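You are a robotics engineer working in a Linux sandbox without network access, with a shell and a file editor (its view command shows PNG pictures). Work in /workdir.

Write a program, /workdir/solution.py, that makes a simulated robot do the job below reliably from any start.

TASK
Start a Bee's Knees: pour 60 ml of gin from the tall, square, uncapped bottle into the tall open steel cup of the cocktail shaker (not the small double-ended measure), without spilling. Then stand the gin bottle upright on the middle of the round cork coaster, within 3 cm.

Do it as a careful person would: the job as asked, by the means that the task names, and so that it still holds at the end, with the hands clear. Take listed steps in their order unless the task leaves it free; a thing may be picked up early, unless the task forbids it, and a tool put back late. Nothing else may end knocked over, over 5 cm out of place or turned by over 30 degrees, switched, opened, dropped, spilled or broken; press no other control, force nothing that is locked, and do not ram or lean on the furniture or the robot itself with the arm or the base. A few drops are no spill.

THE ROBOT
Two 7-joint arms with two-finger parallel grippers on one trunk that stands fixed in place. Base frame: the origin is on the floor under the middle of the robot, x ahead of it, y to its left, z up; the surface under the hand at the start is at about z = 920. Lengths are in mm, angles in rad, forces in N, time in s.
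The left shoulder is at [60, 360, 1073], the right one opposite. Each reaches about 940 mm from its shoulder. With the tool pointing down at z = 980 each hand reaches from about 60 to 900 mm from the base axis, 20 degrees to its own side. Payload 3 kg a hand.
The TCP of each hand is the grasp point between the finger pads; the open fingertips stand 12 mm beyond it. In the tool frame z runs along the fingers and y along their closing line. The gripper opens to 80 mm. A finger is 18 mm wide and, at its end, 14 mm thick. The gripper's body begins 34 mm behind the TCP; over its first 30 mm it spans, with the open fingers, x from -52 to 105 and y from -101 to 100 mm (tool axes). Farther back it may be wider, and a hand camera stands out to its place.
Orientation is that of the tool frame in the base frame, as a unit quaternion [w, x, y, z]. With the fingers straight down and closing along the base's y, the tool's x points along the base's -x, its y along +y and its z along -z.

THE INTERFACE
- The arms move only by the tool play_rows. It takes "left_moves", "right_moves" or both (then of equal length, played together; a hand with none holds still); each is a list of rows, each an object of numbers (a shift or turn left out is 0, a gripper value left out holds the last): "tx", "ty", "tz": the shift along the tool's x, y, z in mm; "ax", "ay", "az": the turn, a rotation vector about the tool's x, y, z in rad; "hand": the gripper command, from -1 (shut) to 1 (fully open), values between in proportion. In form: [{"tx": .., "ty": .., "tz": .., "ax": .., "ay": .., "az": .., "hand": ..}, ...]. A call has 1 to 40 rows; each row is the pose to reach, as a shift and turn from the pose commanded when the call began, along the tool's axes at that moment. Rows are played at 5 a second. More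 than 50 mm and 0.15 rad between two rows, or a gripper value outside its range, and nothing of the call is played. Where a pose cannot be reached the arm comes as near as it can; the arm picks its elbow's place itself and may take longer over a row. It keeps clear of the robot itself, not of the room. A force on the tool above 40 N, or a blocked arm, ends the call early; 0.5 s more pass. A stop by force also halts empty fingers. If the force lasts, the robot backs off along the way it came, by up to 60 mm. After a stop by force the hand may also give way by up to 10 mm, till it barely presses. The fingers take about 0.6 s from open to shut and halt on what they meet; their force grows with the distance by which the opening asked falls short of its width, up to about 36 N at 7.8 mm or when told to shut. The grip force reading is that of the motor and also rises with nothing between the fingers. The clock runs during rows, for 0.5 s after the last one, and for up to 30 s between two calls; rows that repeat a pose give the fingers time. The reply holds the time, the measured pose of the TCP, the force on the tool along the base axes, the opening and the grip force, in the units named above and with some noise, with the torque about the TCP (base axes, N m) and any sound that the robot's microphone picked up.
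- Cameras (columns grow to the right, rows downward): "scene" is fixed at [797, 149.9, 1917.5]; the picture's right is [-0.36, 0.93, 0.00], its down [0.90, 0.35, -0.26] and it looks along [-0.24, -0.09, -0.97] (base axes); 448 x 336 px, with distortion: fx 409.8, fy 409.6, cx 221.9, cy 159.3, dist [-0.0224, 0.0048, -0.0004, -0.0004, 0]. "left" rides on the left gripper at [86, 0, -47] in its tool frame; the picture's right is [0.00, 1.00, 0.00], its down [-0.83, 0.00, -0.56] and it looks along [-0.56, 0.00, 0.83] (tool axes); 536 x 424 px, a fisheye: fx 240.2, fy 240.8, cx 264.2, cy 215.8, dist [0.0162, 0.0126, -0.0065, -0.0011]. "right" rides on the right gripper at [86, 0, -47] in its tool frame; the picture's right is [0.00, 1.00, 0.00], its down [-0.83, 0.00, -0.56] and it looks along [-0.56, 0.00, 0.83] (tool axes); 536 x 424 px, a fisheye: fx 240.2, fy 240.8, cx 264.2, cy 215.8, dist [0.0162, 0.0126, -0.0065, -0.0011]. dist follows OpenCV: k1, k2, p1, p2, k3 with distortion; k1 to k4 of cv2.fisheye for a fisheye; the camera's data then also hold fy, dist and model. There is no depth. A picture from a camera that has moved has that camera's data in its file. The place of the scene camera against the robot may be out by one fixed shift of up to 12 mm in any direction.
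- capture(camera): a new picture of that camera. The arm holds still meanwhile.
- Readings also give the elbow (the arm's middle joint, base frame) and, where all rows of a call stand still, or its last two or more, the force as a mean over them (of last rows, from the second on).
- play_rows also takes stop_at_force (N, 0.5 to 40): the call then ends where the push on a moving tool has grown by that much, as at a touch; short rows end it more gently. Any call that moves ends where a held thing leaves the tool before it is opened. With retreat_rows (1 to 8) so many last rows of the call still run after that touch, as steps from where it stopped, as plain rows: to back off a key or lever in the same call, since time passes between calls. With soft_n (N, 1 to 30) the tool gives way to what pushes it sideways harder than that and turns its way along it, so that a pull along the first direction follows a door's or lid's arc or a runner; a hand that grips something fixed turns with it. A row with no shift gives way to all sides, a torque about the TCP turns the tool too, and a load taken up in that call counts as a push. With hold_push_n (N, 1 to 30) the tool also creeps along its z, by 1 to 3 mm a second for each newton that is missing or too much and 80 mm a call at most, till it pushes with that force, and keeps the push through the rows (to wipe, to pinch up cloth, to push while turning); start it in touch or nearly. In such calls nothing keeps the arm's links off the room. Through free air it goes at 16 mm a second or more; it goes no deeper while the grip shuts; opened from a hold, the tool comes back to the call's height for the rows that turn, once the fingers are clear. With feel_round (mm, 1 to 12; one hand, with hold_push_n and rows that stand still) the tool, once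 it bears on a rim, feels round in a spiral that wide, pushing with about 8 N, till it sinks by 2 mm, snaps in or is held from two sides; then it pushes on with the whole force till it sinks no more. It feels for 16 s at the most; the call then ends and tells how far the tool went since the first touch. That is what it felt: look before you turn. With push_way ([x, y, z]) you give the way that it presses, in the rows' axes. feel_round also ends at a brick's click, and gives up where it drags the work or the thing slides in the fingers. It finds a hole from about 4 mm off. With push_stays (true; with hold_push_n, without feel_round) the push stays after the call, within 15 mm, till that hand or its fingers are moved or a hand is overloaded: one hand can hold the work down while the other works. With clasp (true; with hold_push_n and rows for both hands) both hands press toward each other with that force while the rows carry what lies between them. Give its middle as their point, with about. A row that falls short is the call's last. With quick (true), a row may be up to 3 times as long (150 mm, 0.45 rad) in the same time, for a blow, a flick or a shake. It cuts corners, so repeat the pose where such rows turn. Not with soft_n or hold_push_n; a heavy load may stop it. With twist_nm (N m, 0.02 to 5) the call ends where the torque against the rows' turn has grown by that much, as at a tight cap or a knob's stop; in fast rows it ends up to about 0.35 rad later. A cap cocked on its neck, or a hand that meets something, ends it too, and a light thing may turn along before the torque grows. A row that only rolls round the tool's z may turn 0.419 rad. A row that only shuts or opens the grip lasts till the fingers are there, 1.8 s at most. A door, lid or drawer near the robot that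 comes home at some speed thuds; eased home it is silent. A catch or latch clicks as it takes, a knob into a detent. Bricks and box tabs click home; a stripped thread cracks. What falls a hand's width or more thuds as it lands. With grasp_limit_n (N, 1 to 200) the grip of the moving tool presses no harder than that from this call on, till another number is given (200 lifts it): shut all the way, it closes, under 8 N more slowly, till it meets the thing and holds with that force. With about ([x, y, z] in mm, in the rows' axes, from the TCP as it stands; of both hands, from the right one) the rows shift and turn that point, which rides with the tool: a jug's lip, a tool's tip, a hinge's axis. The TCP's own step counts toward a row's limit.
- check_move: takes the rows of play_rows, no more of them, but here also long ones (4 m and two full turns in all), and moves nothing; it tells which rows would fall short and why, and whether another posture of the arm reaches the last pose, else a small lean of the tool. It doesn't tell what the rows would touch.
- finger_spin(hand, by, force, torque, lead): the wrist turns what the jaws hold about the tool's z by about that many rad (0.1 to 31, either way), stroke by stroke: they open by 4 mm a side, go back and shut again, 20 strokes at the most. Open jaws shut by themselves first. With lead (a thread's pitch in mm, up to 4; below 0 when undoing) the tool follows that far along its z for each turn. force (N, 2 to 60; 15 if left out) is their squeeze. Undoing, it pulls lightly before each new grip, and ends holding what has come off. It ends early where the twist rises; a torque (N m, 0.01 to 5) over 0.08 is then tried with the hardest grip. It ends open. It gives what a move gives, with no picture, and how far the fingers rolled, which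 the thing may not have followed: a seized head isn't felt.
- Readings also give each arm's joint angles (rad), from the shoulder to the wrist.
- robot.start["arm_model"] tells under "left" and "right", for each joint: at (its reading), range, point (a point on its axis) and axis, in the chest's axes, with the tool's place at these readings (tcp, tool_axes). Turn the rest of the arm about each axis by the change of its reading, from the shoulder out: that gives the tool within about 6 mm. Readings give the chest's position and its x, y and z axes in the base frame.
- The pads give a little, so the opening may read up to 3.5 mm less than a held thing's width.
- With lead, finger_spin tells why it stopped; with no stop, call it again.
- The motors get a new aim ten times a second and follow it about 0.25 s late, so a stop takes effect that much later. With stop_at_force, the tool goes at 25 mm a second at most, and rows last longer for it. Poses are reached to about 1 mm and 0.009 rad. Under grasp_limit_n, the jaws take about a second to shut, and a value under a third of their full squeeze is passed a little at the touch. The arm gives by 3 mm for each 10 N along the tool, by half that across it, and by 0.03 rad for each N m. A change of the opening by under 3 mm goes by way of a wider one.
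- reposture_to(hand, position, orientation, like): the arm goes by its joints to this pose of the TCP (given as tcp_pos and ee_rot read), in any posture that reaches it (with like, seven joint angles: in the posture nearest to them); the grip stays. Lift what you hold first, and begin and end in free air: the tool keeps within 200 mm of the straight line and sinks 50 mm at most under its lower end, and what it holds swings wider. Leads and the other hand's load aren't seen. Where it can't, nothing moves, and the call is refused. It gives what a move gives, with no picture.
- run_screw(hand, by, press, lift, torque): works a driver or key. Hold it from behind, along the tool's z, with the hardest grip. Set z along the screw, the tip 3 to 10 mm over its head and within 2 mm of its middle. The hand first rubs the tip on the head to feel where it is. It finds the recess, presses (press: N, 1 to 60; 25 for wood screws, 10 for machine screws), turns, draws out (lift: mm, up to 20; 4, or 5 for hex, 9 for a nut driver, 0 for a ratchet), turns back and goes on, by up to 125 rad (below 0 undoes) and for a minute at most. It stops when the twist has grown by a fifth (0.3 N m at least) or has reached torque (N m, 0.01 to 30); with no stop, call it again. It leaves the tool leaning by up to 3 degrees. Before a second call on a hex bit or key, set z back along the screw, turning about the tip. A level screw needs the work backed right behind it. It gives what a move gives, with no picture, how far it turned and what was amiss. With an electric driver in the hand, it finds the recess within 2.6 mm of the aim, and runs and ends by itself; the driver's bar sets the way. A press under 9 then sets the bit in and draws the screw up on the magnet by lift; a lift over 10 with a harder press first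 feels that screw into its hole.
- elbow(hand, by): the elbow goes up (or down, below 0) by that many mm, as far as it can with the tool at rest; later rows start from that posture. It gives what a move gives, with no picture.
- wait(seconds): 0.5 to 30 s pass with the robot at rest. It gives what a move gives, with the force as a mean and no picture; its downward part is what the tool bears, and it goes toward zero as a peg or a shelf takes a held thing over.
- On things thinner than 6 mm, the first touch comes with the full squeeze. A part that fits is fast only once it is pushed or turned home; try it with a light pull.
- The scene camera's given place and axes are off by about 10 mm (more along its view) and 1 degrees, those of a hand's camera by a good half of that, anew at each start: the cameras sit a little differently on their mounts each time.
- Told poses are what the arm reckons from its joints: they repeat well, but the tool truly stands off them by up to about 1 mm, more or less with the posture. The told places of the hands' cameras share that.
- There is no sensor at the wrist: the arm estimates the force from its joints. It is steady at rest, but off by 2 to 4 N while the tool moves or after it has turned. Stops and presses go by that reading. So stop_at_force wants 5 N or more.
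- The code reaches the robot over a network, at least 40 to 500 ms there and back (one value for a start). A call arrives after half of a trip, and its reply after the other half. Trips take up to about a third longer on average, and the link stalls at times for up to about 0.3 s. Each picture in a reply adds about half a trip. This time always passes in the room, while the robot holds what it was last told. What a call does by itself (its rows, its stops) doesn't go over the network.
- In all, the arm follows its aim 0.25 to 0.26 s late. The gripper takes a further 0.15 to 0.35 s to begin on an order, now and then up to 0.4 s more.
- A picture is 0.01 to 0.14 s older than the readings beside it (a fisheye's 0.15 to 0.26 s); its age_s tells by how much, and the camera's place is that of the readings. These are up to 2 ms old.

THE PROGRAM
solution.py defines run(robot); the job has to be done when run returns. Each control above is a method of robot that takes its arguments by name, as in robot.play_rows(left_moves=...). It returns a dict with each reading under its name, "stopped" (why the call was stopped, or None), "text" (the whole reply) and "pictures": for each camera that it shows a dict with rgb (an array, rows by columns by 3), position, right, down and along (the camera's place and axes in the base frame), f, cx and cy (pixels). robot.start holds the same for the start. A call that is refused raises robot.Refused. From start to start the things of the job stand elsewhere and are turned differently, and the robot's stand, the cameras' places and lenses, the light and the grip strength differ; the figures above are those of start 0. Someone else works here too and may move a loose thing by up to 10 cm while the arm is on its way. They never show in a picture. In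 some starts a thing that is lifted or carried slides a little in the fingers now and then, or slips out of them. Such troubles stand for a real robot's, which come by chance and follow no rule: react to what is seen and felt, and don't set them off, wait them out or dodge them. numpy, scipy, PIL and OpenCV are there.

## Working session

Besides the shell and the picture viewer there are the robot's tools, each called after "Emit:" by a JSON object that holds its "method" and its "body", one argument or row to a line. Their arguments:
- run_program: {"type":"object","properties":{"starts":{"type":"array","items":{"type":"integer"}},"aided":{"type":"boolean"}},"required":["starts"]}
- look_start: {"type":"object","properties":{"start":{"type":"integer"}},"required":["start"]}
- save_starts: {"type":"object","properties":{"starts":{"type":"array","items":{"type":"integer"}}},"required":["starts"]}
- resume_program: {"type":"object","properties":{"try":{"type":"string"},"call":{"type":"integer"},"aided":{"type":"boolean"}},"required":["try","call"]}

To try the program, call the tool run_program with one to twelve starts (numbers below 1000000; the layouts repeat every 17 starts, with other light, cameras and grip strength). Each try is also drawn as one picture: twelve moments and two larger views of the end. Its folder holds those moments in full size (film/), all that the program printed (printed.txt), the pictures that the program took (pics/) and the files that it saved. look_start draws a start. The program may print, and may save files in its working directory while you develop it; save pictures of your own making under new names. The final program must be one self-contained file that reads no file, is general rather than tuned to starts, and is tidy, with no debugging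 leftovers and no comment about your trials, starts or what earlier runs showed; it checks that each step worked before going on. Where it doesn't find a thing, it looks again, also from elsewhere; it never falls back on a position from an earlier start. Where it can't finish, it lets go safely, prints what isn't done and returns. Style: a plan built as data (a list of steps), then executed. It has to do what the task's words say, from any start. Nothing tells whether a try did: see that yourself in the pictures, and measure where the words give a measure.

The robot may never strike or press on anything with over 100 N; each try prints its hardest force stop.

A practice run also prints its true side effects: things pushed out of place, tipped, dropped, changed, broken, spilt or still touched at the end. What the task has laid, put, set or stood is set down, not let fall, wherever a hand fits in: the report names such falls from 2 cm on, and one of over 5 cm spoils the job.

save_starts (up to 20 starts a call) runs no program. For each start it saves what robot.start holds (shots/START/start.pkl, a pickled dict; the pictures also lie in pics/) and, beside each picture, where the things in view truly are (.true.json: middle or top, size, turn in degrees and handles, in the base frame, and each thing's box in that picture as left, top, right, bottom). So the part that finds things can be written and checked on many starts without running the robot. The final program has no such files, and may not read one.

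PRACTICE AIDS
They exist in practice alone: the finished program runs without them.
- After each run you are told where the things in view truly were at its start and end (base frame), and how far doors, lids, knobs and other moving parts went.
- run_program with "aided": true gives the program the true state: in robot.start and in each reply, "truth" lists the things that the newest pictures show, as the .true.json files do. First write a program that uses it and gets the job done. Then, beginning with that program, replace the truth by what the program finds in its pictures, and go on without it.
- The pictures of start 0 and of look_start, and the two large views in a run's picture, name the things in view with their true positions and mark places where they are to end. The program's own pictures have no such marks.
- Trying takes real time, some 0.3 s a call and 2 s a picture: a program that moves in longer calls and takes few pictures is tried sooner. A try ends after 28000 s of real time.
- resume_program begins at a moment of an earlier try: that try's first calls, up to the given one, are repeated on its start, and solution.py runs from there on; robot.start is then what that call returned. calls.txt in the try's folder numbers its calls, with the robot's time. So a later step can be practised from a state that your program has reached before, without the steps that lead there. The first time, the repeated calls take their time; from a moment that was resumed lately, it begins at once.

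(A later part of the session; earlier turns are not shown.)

```bash
cd /workdir; wc -l src/*.py; cat src/a_head.py src/e_job.py
```

```text
   75 src/a_head.py
  377 src/b_arm.py
  263 src/c1_view.py
   42 src/c2_shape.py
  246 src/c3_find.py
   67 src/c4_held.py
  141 src/d_hand.py
  532 src/e_job.py
 1743 total
"""Pour 60 ml of gin into the shaker's cup, then stand the bottle on the coaster.

The hand cameras survey the bar and are calibrated on the way. One hand takes the square
bottle from the side and pours in portions by rolling its wrist. After each portion the
bottle is stood up and the amount is read from the fall of the level in it.
Lengths are in mm, angles in rad, volumes in ml, and places in the base frame.
"""
import itertools
from dataclasses import dataclass
from functools import partial

import cv2
import numpy as np
from scipy import fft, interpolate, ndimage, optimize
from scipy.spatial.transform import Rotation

COUNTER_Z = 920.0
WANTED_ML = 60.0

BOTTLE_HEIGHT = 304.0
BOTTLE_HALF = 38.0
WALL = 3.3              # the glass's thickness
ML_PER_MM = 4.75        # of the level in the bottle
CUP_HEIGHT, CUP_RADIUS = 150.0, 42.5
COASTER_HEIGHT, COASTER_RADIUS = 6.0, 50.0

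GRIP_HEIGHT = 140.0     # of the TCP over the bottle's foot
GRIP_SHORT = 9.0        # of the bottle's axis, so that the gripper's body stays off the glass
STAND_OFF = 65.0        # how far the hand backs away from its grip to be clear
HOVER_LIFT = 230.0      # how far it then rises to be clear of the bottle's top
CARRY_LIFT = 200.0      # of the bottle's foot over the counter
NECK_HEIGHT = 271.0     # where the bottle is taken to be turned
NECK_DIP = np.radians(25.0)
LIP_OVER_RIM = 38.0
POUR_TILT = np.radians(85.0)

UP = np.array([0.0, 0.0, 1.0])


class Trouble(Exception):
    """A step did not work."""


# ---------------------------------------------------------------- geometry

def turn(rotvec):
    return Rotation.from_rotvec(rotvec).as_matrix()


def rotvec_of(matrix):
    return Rotation.from_matrix(matrix).as_rotvec()


def way(heading):
    """The level unit vector(s) of this heading."""
    heading = np.asarray(heading, float)
    return np.stack([np.cos(heading), np.sin(heading), np.zeros_like(heading)], -1)


def level_tool(heading):
    """Tool axes with the fingers level along this heading and the camera on top."""
    along = way(heading)
    up = np.broadcast_to(UP, along.shape)
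    return np.stack([up, np.cross(along, up), along], -1)


def over(xy, height):
    """The point at this height over the counter."""
    return np.array([xy[0], xy[1], COUNTER_Z + height])


def norm(vectors):
    return np.linalg.norm(vectors, axis=-1)


# ---------------------------------------------------------------- measuring out

class Gauge:
    """Counts the poured gin by the bottle's level, and learns the tilt at which it runs."""

    FLOW = 0.44             # ml for each row and each squared degree past that tilt
    LEAST_FLOW = 2.0        # ml a row that are sure to run
    ML_PER_DEGREE = 48.0    # that leave the bottle while that tilt grows by a degree
    MOST_ROWS = 6

    def __init__(self):
        self.level = self.portion = None
        self.poured, self.onset = 0.0, 79.2

    @property
    def done(self):
        return self.poured > WANTED_ML - 2.5

    def likely_levels(self):
        if self.level is None:
            return np.array(LEVELS)
        return self.level + np.array([-16, 2] if self.portion else [-5, 5])

    def _past_onset(self, amount, rows):
        flow = amount / (rows - 0.5)
        return (self.poured + amount / 2) / self.ML_PER_DEGREE + np.sqrt(flow / self.FLOW)

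    def next_portion(self):
        """The tilt and the rows to stay there; only a small rest is poured all at once."""
        missing = WANTED_ML - self.poured
        amount = min(missing, 3 + 0.55 * missing)
        rows = int(np.clip(amount / self.LEAST_FLOW + 1, 2, self.MOST_ROWS))
        degrees = self.onset + self._past_onset(amount, rows)
        if degrees > 89:
            raise Trouble("no gin is seen to leave the bottle")
        self.portion = degrees, rows
        return np.radians(degrees), rows

    def note(self, level):
        if self.portion:
            degrees, rows = self.portion
            amount = (self.level - level) * ML_PER_MM
            onset = degrees - self._past_onset(max(0, amount), rows)
            self.onset += min(0.7 * (onset - self.onset), 0.4)
            self.poured += amount
        print("LEVEL", level, self.poured, np.array(self.portion or 0), self.onset)  # DEV
        self.level, self.portion = level, None


# ---------------------------------------------------------------- the job

CAMERAS = ("left", "right", "scene")
PARK = np.array([-0.43, -0.23, -0.21, 1.17, 0.24, 2.18, -1.46])
LOOKS = np.array([[0.06, -0.14, 0.19, 1.33, 0.31, 2.32, 0.67],
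                  [0.08, 0.07, 0.25, 1.16, -0.19, 1.98, -1.22],
                  [0.02, 0.37, 0.39, 1.0, -0.35, 1.22, -2.77]])
WHOLE_COUNTER = (750.0, 0.0, 520.0, COUNTER_Z + BOTTLE_HEIGHT)
FACES = np.arange(4) * np.pi / 2
SPIN_COST, REGRIP_COST = 3.0, 10.0
WELL_CENTRED = 20.0
LEAST_LOAD = 6.0        # N that the hand bears when the bottle is off the counter


class Job:
    """The steps of the plan and what they know."""

    def __init__(self, robot):
        self.link = Link(robot)
        self.hands = [Hand(self.link, name) for name in ("left", "right")]
        self.hand = self.hands[0]           # the one that works
        self.mounts, self.bare_spots = {}, None
        self.bar = None
        self.seat = None                    # of the held bottle's foot, in the tool frame
        self.low = False                    # whether the empty hand is down by the bottle
        self.gauge = Gauge()
        self.done = False
        self.random = np.random.default_rng(0)

    # ---- looking

    def view(self, camera):
        balls = []
        for hand in self.hands:
            middles, radii = hand.balls()
            balls += list(zip(middles[0], radii))[FIRST_BOTTLE_BALL * (hand.name == camera):]
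        return View(camera, self.link.picture(camera), self.mounts.get(camera, AS_TOLD), balls)

    def glance(self, cameras=CAMERAS):
        self.hand.rest(0.5)
        return [self.view(camera) for camera in cameras]

    def close_view(self):
        """What the working hand's camera shows, the held bottle included."""
        self.hand.rest(0.7)
        return View(self.hand.name, self.link.picture(self.hand.name), self.mounts[self.hand.name],
                    fingers_in_the_way=False)

    def look_round(self, hand):
        """Views of the counter by an empty hand, from somewhat other places each time."""
        views = []
        for q in LOOKS + self.random.uniform(-0.08, 0.08, LOOKS.shape):
            if self.planner(hand).gap(q[None], False)[0] > 45:
                self.travel(hand, q)
                views += self.glance([hand.name])
        self.travel(hand, PARK)
        return views

    def see_bottle(self, cameras=CAMERAS):
        """Makes sure that the bottle still stands where it stood, and gives the views."""
        views = self.glance(cameras)
        pose, support = climb(partial(bottle_support, views, floor=self.bar.floor, sigma=1.5),
                              self.bar.bottle, (1, 1, 0), 1)
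        print("SEE", len(views), pose - self.bar.bottle, round(support, 2))  # DEV
        if support > 0.08 and norm(pose - self.bar.bottle) < 7:
            return views
        if cameras is CAMERAS:
            raise Trouble("the bottle is no longer where it stood")
        return self.see_bottle()

    def has_moved(self, kind):
        """Looks whether a thing has left its place, and notes the new one if so."""
        old, views = self.bar.places[kind], self.glance()
        if kind.is_at(views, old):
            return False
        place, support = kind.search(views + self.look_round(self.other(self.hand)), old)
        print("AGAIN2", kind.name, place - old, round(support, 2))  # DEV
        if support < kind.least:
            self.bar.clutter.append(np.add(kind.post(old), [0, 0, 100, 0]))
            raise Trouble(f"the {kind.name} is no longer seen")
        self.bar.places[kind] = place
        return norm(place - old) > 8

    def see_seat(self, most_slide=0.0, view=None):
        """Finds how the bottle sits in the fingers, and tells whether that will do."""
        width = self.hand.reading("width")
        if width < 60:
            raise Trouble("the bottle is not in the fingers")
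        seat, support = find_seat(view or self.close_view(), self.seat)
        print("SEAT", seat, round(support, 2), width, self.hand.reading("grip_force"))  # DEV
        if support > 0.12:
            self.seat = seat
        return support > 0.12 and width < 75.6 and self.slid < most_slide

    @property
    def slid(self):
        return -self.seat[0] - GRIP_HEIGHT

    @property
    def foot(self):
        """The held bottle's foot in the tool frame: in a slide it swings toward the palm."""
        return np.r_[self.seat[:2], max(self.seat[2] - 0.25 * max(self.slid, 0), 5)]

    @property
    def foot_height(self):
        return self.hand.tcp[2] + self.seat[0] - COUNTER_Z

    # ---- choosing

    def other(self, hand):
        return self.hands[hand is self.hands[0]]

    def planner(self, hand):
        if self.bar is None:
            return Planner(hand.model, self.other(hand).balls(), [WHOLE_COUNTER])
        return Planner(hand.model, self.other(hand).balls(), self.bar.clutter, self.bar.places[CUP])

    def legs_ahead(self, planner):
        """The stations that the bottle has yet to visit."""
        pours = [] if self.gauge.done else [planner.pours(self.bar.can_stand)]
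        return pours + [planner.stands(self.bar.places[COASTER], COASTER_HEIGHT)]

    def grips(self, headings):
        """Each hand's best ways to take the bottle at such headings: cost, hand, station."""
        for hand in self.hands:
            planner = self.planner(hand)
            legs = [planner.stands(self.bar.bottle, self.bar.floor, headings),
                    *self.legs_ahead(planner)]
            for part, extra in ((legs, 0), (legs[:-1], REGRIP_COST)):
                stations, cost = planner.chain(part)
                if stations:
                    yield cost + extra, hand, stations[0]

    def next_station(self):
        """Where the held bottle goes next, or None if this grip does not get it there."""
        planner = self.planner(self.hand)
        legs = [Stations.only(self.hand.q), *self.legs_ahead(planner)]
        (whole, cost), (first, first_cost) = planner.chain(legs), planner.chain(legs[:2])
        stations = whole if cost < first_cost + REGRIP_COST else first
        return stations[1] if stations else None

    def resting_station(self):
        """Where to stand the held bottle so that a new grip gets it to the coaster."""
        spots = self.hand.tcp[:2] + lattice(*[np.arange(-300, 301, 75)] * 2)
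        spots = [spot for spot in spots[np.argsort(norm(spots - self.hand.tcp[:2]))]
                 if self.bar.can_stand(spot)]
        own, choices = self.planner(self.hand), []
        for hand in self.hands:
            planner = Planner(hand.model, self.other(hand).model.balls(PARK[None], False),
                              self.bar.clutter, self.bar.places[CUP])
            ends = planner.stands(self.bar.places[COASTER], COASTER_HEIGHT)
            for spot in spots[:14]:
                onward, cost = planner.chain([planner.stands(spot, 0), ends])
                headings = onward[0].heading + FACES if onward else ALL_HEADINGS
                stations, own_cost = own.chain([Stations.only(self.hand.q),
                                                own.stands(spot, 0, headings)])
                if stations:
                    choices.append((own_cost + min(cost, 100), stations[1]))
        if not choices:
            raise Trouble("there is no free place to stand the bottle")
        return min(choices, key=lambda choice: choice[0])[1]

    # ---- handling

    def travel(self, hand, goal):
        """Takes an empty hand to a posture, over anywhere the bottle may have been put."""
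        posts = [] if self.bar is None or self.hand.loaded else [
            (*self.bar.bottle[:2], 150.0, COUNTER_Z + BOTTLE_HEIGHT)]
        path = self.planner(hand).travel(hand.q, goal, posts)
        if path is None and posts:
            print("TIGHT TRAVEL")  # DEV
            path = self.planner(hand).travel(hand.q, goal, bottle_posts(self.bar.bottle))
        if path is None:
            raise Trouble(f"the {hand.name} arm has no free way")
        hand.follow(path)

    def approach(self, station):
        """Brings the open hand down in front of the bottle, looking at it on the way."""
        self.travel(self.hand, station.hover)
        views = self.see_bottle()
        back, tool = self.hand.model.pose(station.back)
        self.low = True
        for tcps in np.array_split(arc(back, self.hand.tcp)[-2::-1], 2):
            self.hand.move_along(tcps, tool, stop_at_force=10)
            views += self.see_bottle([self.hand.name])
        self.bar.bottle = refine_bottle(self.bar.views + views, self.bar.bottle, self.bar.floor)
        print("REFINED", self.bar.bottle)  # DEV

    def grasp(self, heading):
        """Shuts the fingers on the bottle's body and lifts it a little, till it sits well."""
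        hand, tool = self.hand, level_tool(heading)
        for _ in range(3):
            tcp = over(self.bar.bottle, self.bar.floor + GRIP_HEIGHT) - GRIP_SHORT * way(heading)
            hand.move(tcp, tool, step=5, stop_at_force=10)
            hand.grip(-1)
            hand.loaded, self.seat = True, np.array([-GRIP_HEIGHT, 0, GRIP_SHORT])
            hand.move(tcp + 18 * UP, tool, step=4)
            if self.see_seat(most_slide=7):
                return
            self.set_down(self.bar.floor)
        raise Trouble("the bottle does not sit well in the fingers")

    def touch_down(self, floor):
        """Lowers the held bottle till it touches what is under it."""
        hand, touched_at = self.hand, np.inf
        for _ in range(6):
            clearance = self.foot_height - floor
            drop, step = (clearance - 14, 5) if clearance > 25 else (max(clearance, 0) + 6, 2)
            if hand.slide(hand.tcp - drop * UP, level_tool(hand.heading), step, stop_at_force=6):
                print("TOUCH", self.foot_height - floor)  # DEV
                if touched_at - self.foot_height < 1.5:
                    break
                touched_at = self.foot_height
        if np.isinf(touched_at):
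            raise Trouble("nothing is felt under the bottle")
        self.bar.bottle = np.r_[(hand.tcp + hand.tool @ self.foot)[:2], hand.heading]

    def set_down(self, floor):
        self.touch_down(floor)
        self.hand.grip(1)
        self.hand.loaded = False

    def rise(self, lift, on_the_way=None):
        """Raises the hand to this much over the height at which it grips."""
        hand = self.hand
        tool, rise = hand.tool, COUNTER_Z + GRIP_HEIGHT + lift - hand.tcp[2]
        if rise > 10:
            tcps = arc(hand.tcp, hand.model.raised(hand.tcp, tool, rise))[1:]
            if on_the_way:
                hand.move_along(tcps[:4], tool)
                on_the_way()
            hand.move_along(tcps, tool)

    def check_hold(self):
        if self.hand.rest(0.5) < LEAST_LOAD or not self.see_seat(most_slide=35):
            raise Trouble("the bottle has slipped")

    def carry_onward(self, kind):
        """Carries the bottle over its station at a thing, wherever that now is, and gives it."""
        for _ in range(3):
            self.rise(CARRY_LIFT, on_the_way=self.check_hold)
            station = self.next_station()
            if station is None:
                raise Trouble(f"this grip does not get the bottle to the {kind.name}")
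            print("STATION", np.degrees(station.heading), station.roll, station.can_rest, station.cost, station.at)  # DEV
            self.carry_over(station)
            if not self.has_moved(kind):
                return station
        raise Trouble(f"the {kind.name} does not stay in place")

    def carry_over(self, station):
        path = self.planner(self.hand).carry(self.hand.q, station.lifted)
        if path is None:
            raise Trouble("there is no way to carry the bottle")
        self.hand.follow(path)

    def sink(self, station, clearance):
        """Brings the bottle's foot down to this much over its place at the station."""
        self.see_seat()
        tcp, tool = self.hand.model.pose(station.at)
        tcp = tcp + tool @ ([clearance - GRIP_HEIGHT, 0, GRIP_SHORT] - self.foot)
        self.hand.move_along(arc(tcp, self.hand.tcp)[-2::-1], tool, stop_at_force=10)

    def withdraw(self):
        """Takes the open hand back from the bottle, up and away."""
        hand = self.hand
        if self.low:
            ahead = (self.bar.bottle[:2] - hand.tcp[:2]) @ way(hand.heading)[:2]
            if ahead < STAND_OFF - 10:
                hand.slide(hand.tcp - (STAND_OFF + 5 - ahead) * way(hand.heading), step=8)
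            self.rise(HOVER_LIFT)
            self.low = False
        self.travel(hand, PARK)

    def go_to_cup(self):
        station = self.carry_onward(CUP)
        self.sink(station, 0)
        return station

    def roll_to(self, station, degrees, upright=None):
        """Tilts the bottle toward the cup by the wrist alone."""
        roll = station.roll * np.radians(degrees) * self.planner(self.hand).wrist_roll()
        self.hand.take_posture((station.at if upright is None else upright) + roll)

    def read_level(self, station):
        """Rests the bottle beside the cup and notes the gin's level; tells whether that worked."""
        firmness = np.clip(1.6 * self.hand.reading("grip_force") - 25, 8, 14)
        if not self.see_seat(most_slide=firmness):
            if not station.can_rest:
                raise Trouble("the bottle has slid in the fingers")
            self.set_down(0)
            self.grasp(station.heading)
        if station.can_rest:
            self.touch_down(0)
        views = [self.close_view()]
        self.see_seat(view=views[0])
        seat_error = self.foot_height if station.can_rest else 0.0
        self.roll_to(station, 0)
        if self.hand.rest(0.5) < LEAST_LOAD:
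            return False
        for degrees in (15, 30):
            self.roll_to(station, degrees)
            views.append(self.close_view())
        self.roll_to(station, 0)
        level = find_level(views, self.seat, *self.gauge.likely_levels() - seat_error)
        print("SLID", find_seat(views[-1], self.seat)[0] - self.seat, seat_error)  # DEV
        if level is None or self.seat[0] - find_seat(views[-1], self.seat)[0][0] > 1.2:
            return False
        self.gauge.note(level + seat_error)
        return True

    def tip(self, station):
        """Pours one portion."""
        tcp = pour_place(self.bar.places[CUP], station.heading, station.roll,
                         -self.seat[0], self.seat[2])
        q, reached = self.hand.model.solve(station.at[None], tcp[None],
                                           level_tool(station.heading)[None])
        if not reached[0]:
            raise Trouble("the place to pour from is out of reach")
        self.roll_to(station, 76, q[0])
        tilt, rows = self.gauge.next_portion()
        rest = float(station.roll * (tilt - np.arccos(self.hand.tool[2, 0])))
        stopped = self.hand.play([{"az": share * rest}
                                  for share in (0.5, *[1] * rows, 0.4, -0.2, -0.6)])
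        self.roll_to(station, 0)
        if stopped:
            raise Trouble(f"the pour was stopped: {stopped}")

    def let_go(self):
        """Stands a held bottle on free counter and clears the hand."""
        hand = self.hand
        if hand.loaded and hand.reading("width") > 10:
            hand.move(hand.tcp, level_tool(hand.heading))
            if norm((hand.tcp + hand.tool @ self.foot)[:2] - self.bar.bottle[:2]) > 25:
                self.carry_aside()
            self.set_down(0)
        hand.grip(1)
        hand.loaded = False
        self.withdraw()

    def carry_aside(self):
        self.rise(CARRY_LIFT)
        station = self.resting_station()
        self.carry_over(station)
        self.sink(station, 18)

    # ---- the steps

    def survey(self):
        for hand in self.hands:
            self.travel(hand, PARK)
        views = [view for hand in self.hands for view in self.look_round(hand)] + self.glance()
        if not self.mounts:
            self.mounts, self.bare_spots = calibrate(views)
            for view in views:
                view.remount(self.mounts[view.camera])
        self.bar = Bar(views, self.bare_spots)
        self.done = self.gauge.done and self.bar.off_coaster < WELL_CENTRED
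        print("BAR", self.bar.bottle, *self.bar.places.values(), len(self.bar.clutter))  # DEV

    def spin_bottle(self):
        bar, choices = self.bar, []
        as_it_stands = min([np.inf] + [grip[0] for grip in self.grips(bar.bottle[2] + FACES)])
        if as_it_stands < SPIN_COST:
            return
        for (cost, _, grip), hand in itertools.product(self.grips(ALL_HEADINGS), self.hands):
            spin = (grip.heading - bar.bottle[2] + np.pi / 4) % (np.pi / 2) - np.pi / 4
            ways = self.planner(hand).spins(bar.bottle, bar.floor, spin)
            if len(ways) and cost + SPIN_COST + ways.cost[0] < as_it_stands:
                choices.append((cost + ways.cost[0], hand, ways[0], spin))
        if not choices:
            return
        _, self.hand, station, spin = min(choices, key=lambda choice: choice[0])
        print("SPIN", self.hand.name, np.degrees([station.heading, spin]), as_it_stands)  # DEV
        self.approach(station)
        hand, tcp = self.hand, over(bar.bottle, bar.floor + NECK_HEIGHT)
        tool = hand.model.pose(station.at)[1]
        hand.move(tcp, tool, step=5, stop_at_force=10)
        hand.grip(-1)
        print("NECK", hand.reading("width"))  # DEV
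        if not 22 < hand.reading("width") < 34:
            raise Trouble("the fingers missed the bottle's neck")
        hand.move(tcp + 7 * UP, tool, step=2)
        hand.move(tcp + 7 * UP, turn(spin * UP) @ tool, step=10)
        hand.slide(tcp, step=2, stop_at_force=10)
        self.let_go()
        self.survey()

    def take_bottle(self):
        grips = list(self.grips(self.bar.bottle[2] + FACES))
        if not grips:
            raise Trouble("no hand can take the bottle as it stands")
        _, self.hand, station = min(grips, key=lambda grip: grip[0])
        print("TAKE", self.hand.name, np.degrees(station.heading), np.array([g[0] for g in grips]))  # DEV
        face = station.heading - self.bar.bottle[2]
        self.approach(station)
        heading = self.bar.bottle[2] + face
        self.hand.move(over(self.bar.bottle, self.bar.floor + GRIP_HEIGHT)
                       - STAND_OFF * way(heading), level_tool(heading), step=5)
        self.grasp(heading)

    def pour(self):
        if self.gauge.done:
            return
        station = self.go_to_cup()
        for _ in range(14):
            if not self.read_level(station):
                continue
            if self.gauge.done:
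                return
            if CUP_RIM.is_at([self.close_view()], self.bar.places[CUP]) or not self.has_moved(CUP):
                self.tip(station)
            else:
                station = self.go_to_cup()
        raise Trouble("the amount could not be measured out")

    def change_grip(self):
        self.rise(CARRY_LIFT, on_the_way=self.check_hold)
        if self.next_station() is None:
            self.carry_aside()
            self.set_down(0)
            self.withdraw()
            self.survey()
            self.take_bottle()

    def stand_on_coaster(self):
        for _ in range(3):
            self.sink(self.carry_onward(COASTER), 18)
            place, support = COASTER.search(self.glance(), self.bar.places[COASTER])
            print("UNDER", place - self.bar.places[COASTER], round(support, 2))  # DEV
            if support < 1.5 * COASTER.least or norm(place - self.bar.places[COASTER]) < 15:
                self.set_down(COASTER_HEIGHT)
                self.withdraw()
                return
            self.bar.places[COASTER] = place
        raise Trouble("the coaster does not stay in place")

    def inspect(self):
        views = self.see_bottle()
        place, support = COASTER.search(views, self.bar.places[COASTER])
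        print("INSPECT", place - self.bar.bottle[:2], support)  # DEV
        if support < COASTER.least or norm(place - self.bar.bottle[:2]) > WELL_CENTRED:
            raise Trouble("the coaster is not seen under the bottle")


PLAN = [
    ("look over the bar", Job.survey),
    ("turn the bottle if no hand can take it well", Job.spin_bottle),
    ("take the bottle", Job.take_bottle),
    ("pour the gin into the shaker's cup", Job.pour),
    ("change the grip if the coaster needs another", Job.change_grip),
    ("stand the bottle on the coaster", Job.stand_on_coaster),
    ("see that it stands there", Job.inspect),
]
ATTEMPTS = 7


def cleared(job):
    try:
        job.let_go()
    except Trouble as trouble:
        print(f"Could not clear the hand: {trouble}.")
        return False
    return True


def run(robot):
    job = Job(robot)
    robot.job = job  # DEV
    for _ in range(ATTEMPTS):
        left = list(PLAN)
        try:
            while left and not job.done:
                left[0][1](job)
                left.pop(0)
            print(f"Done: {job.gauge.poured:.0f} ml poured, and the bottle stands "
                  f"{job.bar.off_coaster:.0f} mm from the coaster's middle.")
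            return
        except Trouble as trouble:
            print(f"Could not {left[0][0]}: {trouble}.")
        if not any(cleared(job) for _ in range(3)):
            break
    print(f"Not done, with {job.gauge.poured:.0f} ml poured:", "; ".join(name for name, _ in left))
```

```bash
cd /workdir; cat src/d_hand.py; cat dev/wrap.py dev/shim.py dev/mk.sh dev/pr.py dev/p1.py; ls runs | tail -30
```

```text
# ---------------------------------------------------------------- moving

ROW_KEYS = ("tx", "ty", "tz", "ax", "ay", "az")


def arc(low, high):
    """Points from low to high that go straight up at first and aside near the top."""
    shares = np.linspace(0, 1, 13)[:, None]
    return low + (high - low) * shares ** [2, 2, 1]


class Link:
    """The robot, with its newest readings."""

    def __init__(self, robot):
        self.robot = robot
        self.readings = dict(robot.start)

    def call(self, control, **arguments):
        try:
            reply = getattr(self.robot, control)(**arguments)
        except self.robot.Refused as refusal:
            raise Trouble(f"{control} was refused: {refusal}") from refusal
        self.readings.update(reply)
        return reply

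    def picture(self, camera):
        return self.call("capture", camera=camera)["pictures"][camera]


class Hand:
    """One arm with its gripper."""

    def __init__(self, link, name):
        self.link, self.name = link, name
        self.loaded = False
        self.model = ArmModel(link.readings["arm_model"][name],
                              np.array(link.readings["chest position"]))

    def reading(self, key):
        return np.array(self.link.readings[f"{self.name}_{key}"])

    @property
    def q(self):
        return self.reading("joint angles")

    @property
    def tcp(self):
        return self.reading("tcp_pos")

    @property
    def tool(self):
        return Rotation.from_quat(np.roll(self.reading("ee_rot"), -1)).as_matrix()

    @property
    def heading(self):
        return np.arctan2(self.tool[1, 2], self.tool[0, 2])

    def balls(self):
        return self.model.balls(self.q[None], self.loaded)

    def row(self, tcp, tool):
        change = np.r_[(tcp - self.tcp) @ self.tool, rotvec_of(self.tool.T @ tool)]
        return dict(zip(ROW_KEYS, change.tolist()))

    def play(self, rows, **options):
        """Plays the rows and tells why they were stopped, if they were."""
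        return self.link.call("play_rows", **{f"{self.name}_moves": rows}, **options)["stopped"]

    def slide(self, tcp, tool=None, step=25.0, **options):
        """Moves the tool straight to a pose and tells why it was stopped, if it was."""
        twist = np.zeros(3) if tool is None else rotvec_of(self.tool.T @ tool)
        count = int(min(39, max(norm(tcp - self.tcp) / step, norm(twist) / (0.004 * step)))) + 1
        return self.play([self.row(self.tcp + share * (tcp - self.tcp),
                                   self.tool @ turn(share * twist))
                          for share in np.arange(1, count + 1) / count], **options)

    def move(self, tcp, tool=None, **options):
        """A slide that has to arrive."""
        self.reach(tcp, partial(self.slide, tcp, tool), options)

    def move_along(self, tcps, tool, **options):
        def onward(**options):
            ahead = tcps[norm(tcps - self.tcp).argmin():]
            return self.play([self.row(tcp, tool) for tcp in ahead], **options)

        self.reach(tcps[-1], onward, options)

    def reach(self, tcp, onward, options):
        """Goes onward to a place. A jolt stops a guarded move once; an obstacle does so again."""
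        stopped = onward(**options)
        for _ in range(3 if "stop_at_force" in options else 0):
            stopped_at = self.tcp
            stopped = stopped and onward(**options)
            if norm(self.tcp - stopped_at) < 5:
                break
        self.check_arrival(tcp, stopped)

    def check_arrival(self, tcp, stopped):
        if stopped or norm(self.tcp - tcp) > 12:
            raise Trouble(f"the {self.name} hand did not arrive: {stopped or 'out of reach'}")

    def take_posture(self, q, halvings=2):
        """Goes to a posture by the joints, in two halves if the whole way is refused."""
        tcp, tool = self.model.pose(q)
        try:
            reply = self.link.call(
                "reposture_to", hand=self.name, position=tcp.tolist(), like=q.tolist(),
                orientation=np.roll(Rotation.from_matrix(tool).as_quat(), 1).tolist())
        except Trouble:
            if not halvings:
                raise
            print("REFUSED", self.q, q)  # DEV
            for part in ((self.q + q) / 2, q):
                self.take_posture(part, halvings - 1)
        else:
            self.check_arrival(tcp, reply["stopped"])

    def follow(self, path):
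        """Goes along postures, in stretches that are short and nearly straight."""
        here = 0
        while here < len(path) - 1:
            end = here + 1
            while end + 1 < len(path):
                stretch = path[here:end + 2]
                bow = np.abs(stretch - np.linspace(stretch[0], stretch[-1], len(stretch))).max()
                if bow > 0.04 or np.abs(stretch[-1] - stretch[0]).max() > 1.0:
                    break
                end += 1
            self.take_posture(path[end])
            here = end

    def grip(self, command):
        self.play([{"hand": command}] * 3)

    def rest(self, seconds):
        """Waits, and gives the load that the tool bears, in N."""
        self.link.call("wait", seconds=seconds)
        return -self.reading("mean force")[2]



_run=run
def run(robot):
    import builtins,traceback
    robot=Rec(robot); notes=open('notes.txt','w'); _p=builtins.print
    def tprint(*a):
        t=next((r['time'] for n,k,r in robot.log[::-1] if 'time' in r),0); x=[]
        b=robot.T.get('gin bottle')
        if b and a[0]=='SEAT': h=robot.job.hand; x=['true',(np.array(b['centre'])-h.tcp)@h.tool-[152,0,0]]
        if b and a[0] in('REFINED','BAR'): p=robot.job.bar.bottle; x=['err',np.r_[p[:2]-b['centre'][:2],(np.degrees(p[2])-b['yaw']+45)%90-45].round(1)]
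        _p(len(robot.log)-1,'%.0fs'%t,*[v.round(2) if isinstance(v,(np.ndarray,np.floating)) else v for v in (*a,*x)],file=notes,flush=True)
        if not a[0].isupper(): _p(len(robot.log)-1,*a)
    globals()['print']=tprint
    try: _run(robot)
    except Exception: _p(traceback.format_exc())
    finally:
        robot.save(); j=robot.job; pickle.dump((j.mounts,j.bare_spots,j.bar and j.bar.clutter),open('cal.pkl','wb'))
import pickle
CL=np.array([(506,-206,45,1038),(435,-305,45,1038),(565,285,26,1037),(703,260,44,993),(690,450,80,1005),(570,-470,70,980),(900,730,35,1120),(705,-795,35,1120),(720,650,45,1070)],float)
LID={808:(703,360,1),368:(547,-260,-1),674:(703,260,1),736:(697,-410,-1),631:(647,-360,-1),787:(653,260,1),407:(653,260,1),515:(703,260,1),837:(897,-310,-1),820:(703,310,1),518:(753,260,1),519:(653,260,1),477:(703,260,1),498:(547,-260,-1),564:(547,-360,-1),888:(797,-360,-1),719:(703,260,1)}
def clutter(s):
    x,y,f=LID[int(s)]; c=CL.copy(); c[:,:2]=(c[:,:2]-[703,260])*f+[x,y]; return c
class Rec:
    def __init__(s,robot):
        s._r=robot; s.start=robot.start; s.Refused=robot.Refused; s.T={}; s.log=[]; s.note('start',{},robot.start)
    def note(s,n,kw,r):
        for t in r.get('truth') or []: s.T[t['name']]=t
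        d={k:v for k,v in r.items() if k!='pictures'}; d['pictures']={c:{k:v for k,v in p.items() if k!='rgb'} for c,p in r.get('pictures',{}).items()}
        s.log.append((n,kw,d))
    def __getattr__(s,n):
        def f(**kw):
            r=getattr(s._r,n)(**kw); s.note(n,kw,r); return r
        return f
    def save(s): pickle.dump(s.log,open('log.pkl','wb'))
np.set_printoptions(linewidth=200,suppress=True,precision=3)
#!/bin/sh
cd /workdir; for f in src/*.py; do cat $f; done > solution.py; for f in "$@"; do cat dev/$f >> solution.py; done
from env import *
for r in runs2(*sys.argv[1:]):
    print(r.name); o=[]
    ev=[(int(l[0]),l) for l in r.lines if l[2] in('LEVEL','SLID','READ','Could')]
    for i,(n,kw,R) in enumerate(r.log):
        for h in ('left','right'):
            m=kw.get(h+'_moves')
            if m and list(m[0])==['az']:
                P=r.log[i-1][2]
                def sag(R):
                    b=[t for t in R.get('truth') or [] if t['name']=='gin bottle']
                    if not b: return ''
                    d=np.diff(b[0]['foot_top_z'])[0]; a=np.radians(np.arange(50,90,.05)); t=a[np.abs(304*np.cos(a)+76*np.sin(a)-d).argmin()]
                    return '%.1f'%np.degrees(np.arccos(qmat(R[h+'_ee_rot'])[2,0])-t)
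                o.append('%d TIP F%.0f w%.1f/%.1f sag %s/%s'%(i,P[h+'_grip_force'],P[h+'_width'],R[h+'_width'],sag(P),sag(R)))
            if m and m[0].get('hand')==-1: o.append('SHUT')
        for j,l in ev:
            if j==i:
                o.append(' '.join((l[2][0],*l[3].split())))
                if l[2]=='LEVEL': print('  ',*o); o=[]
    if o: print('  ',*o)
import re
def sub(f,*pairs):
    s=open(f).read()
    for a,b in pairs:
        assert s.count(a)==1,(s.count(a),a)
        s=s.replace(a,b)
    open(f,'w').write(s)
def fn(f,name,new,indent='    '):
    s=open(f).read(); m=re.search(r'^'+indent+r'def '+name+r'\(.*?(?=\n\n+(?:'+indent+r')?[^ \n]|\Z)',s,re.S|re.M); assert m,name
    s=s[:m.start()]+new.strip('\n')+s[m.end():] if new else s[:m.start()]+s[m.end()+2:]
    open(f,'w').write(s)
009_start40
009_start41
009_start42
009_start43
009_start44
009_start45
009_start46
010_start39
011_start39
012_start39
013_start51
013_start63
014_start51
014_start63
015_start38
015_start40
015_start51
015_start52
015_start53
015_start59
015_start61
015_start64
015_start66
015_start67
016_start38
016_start40
016_start51
016_start59
016_start64
016_start67
```

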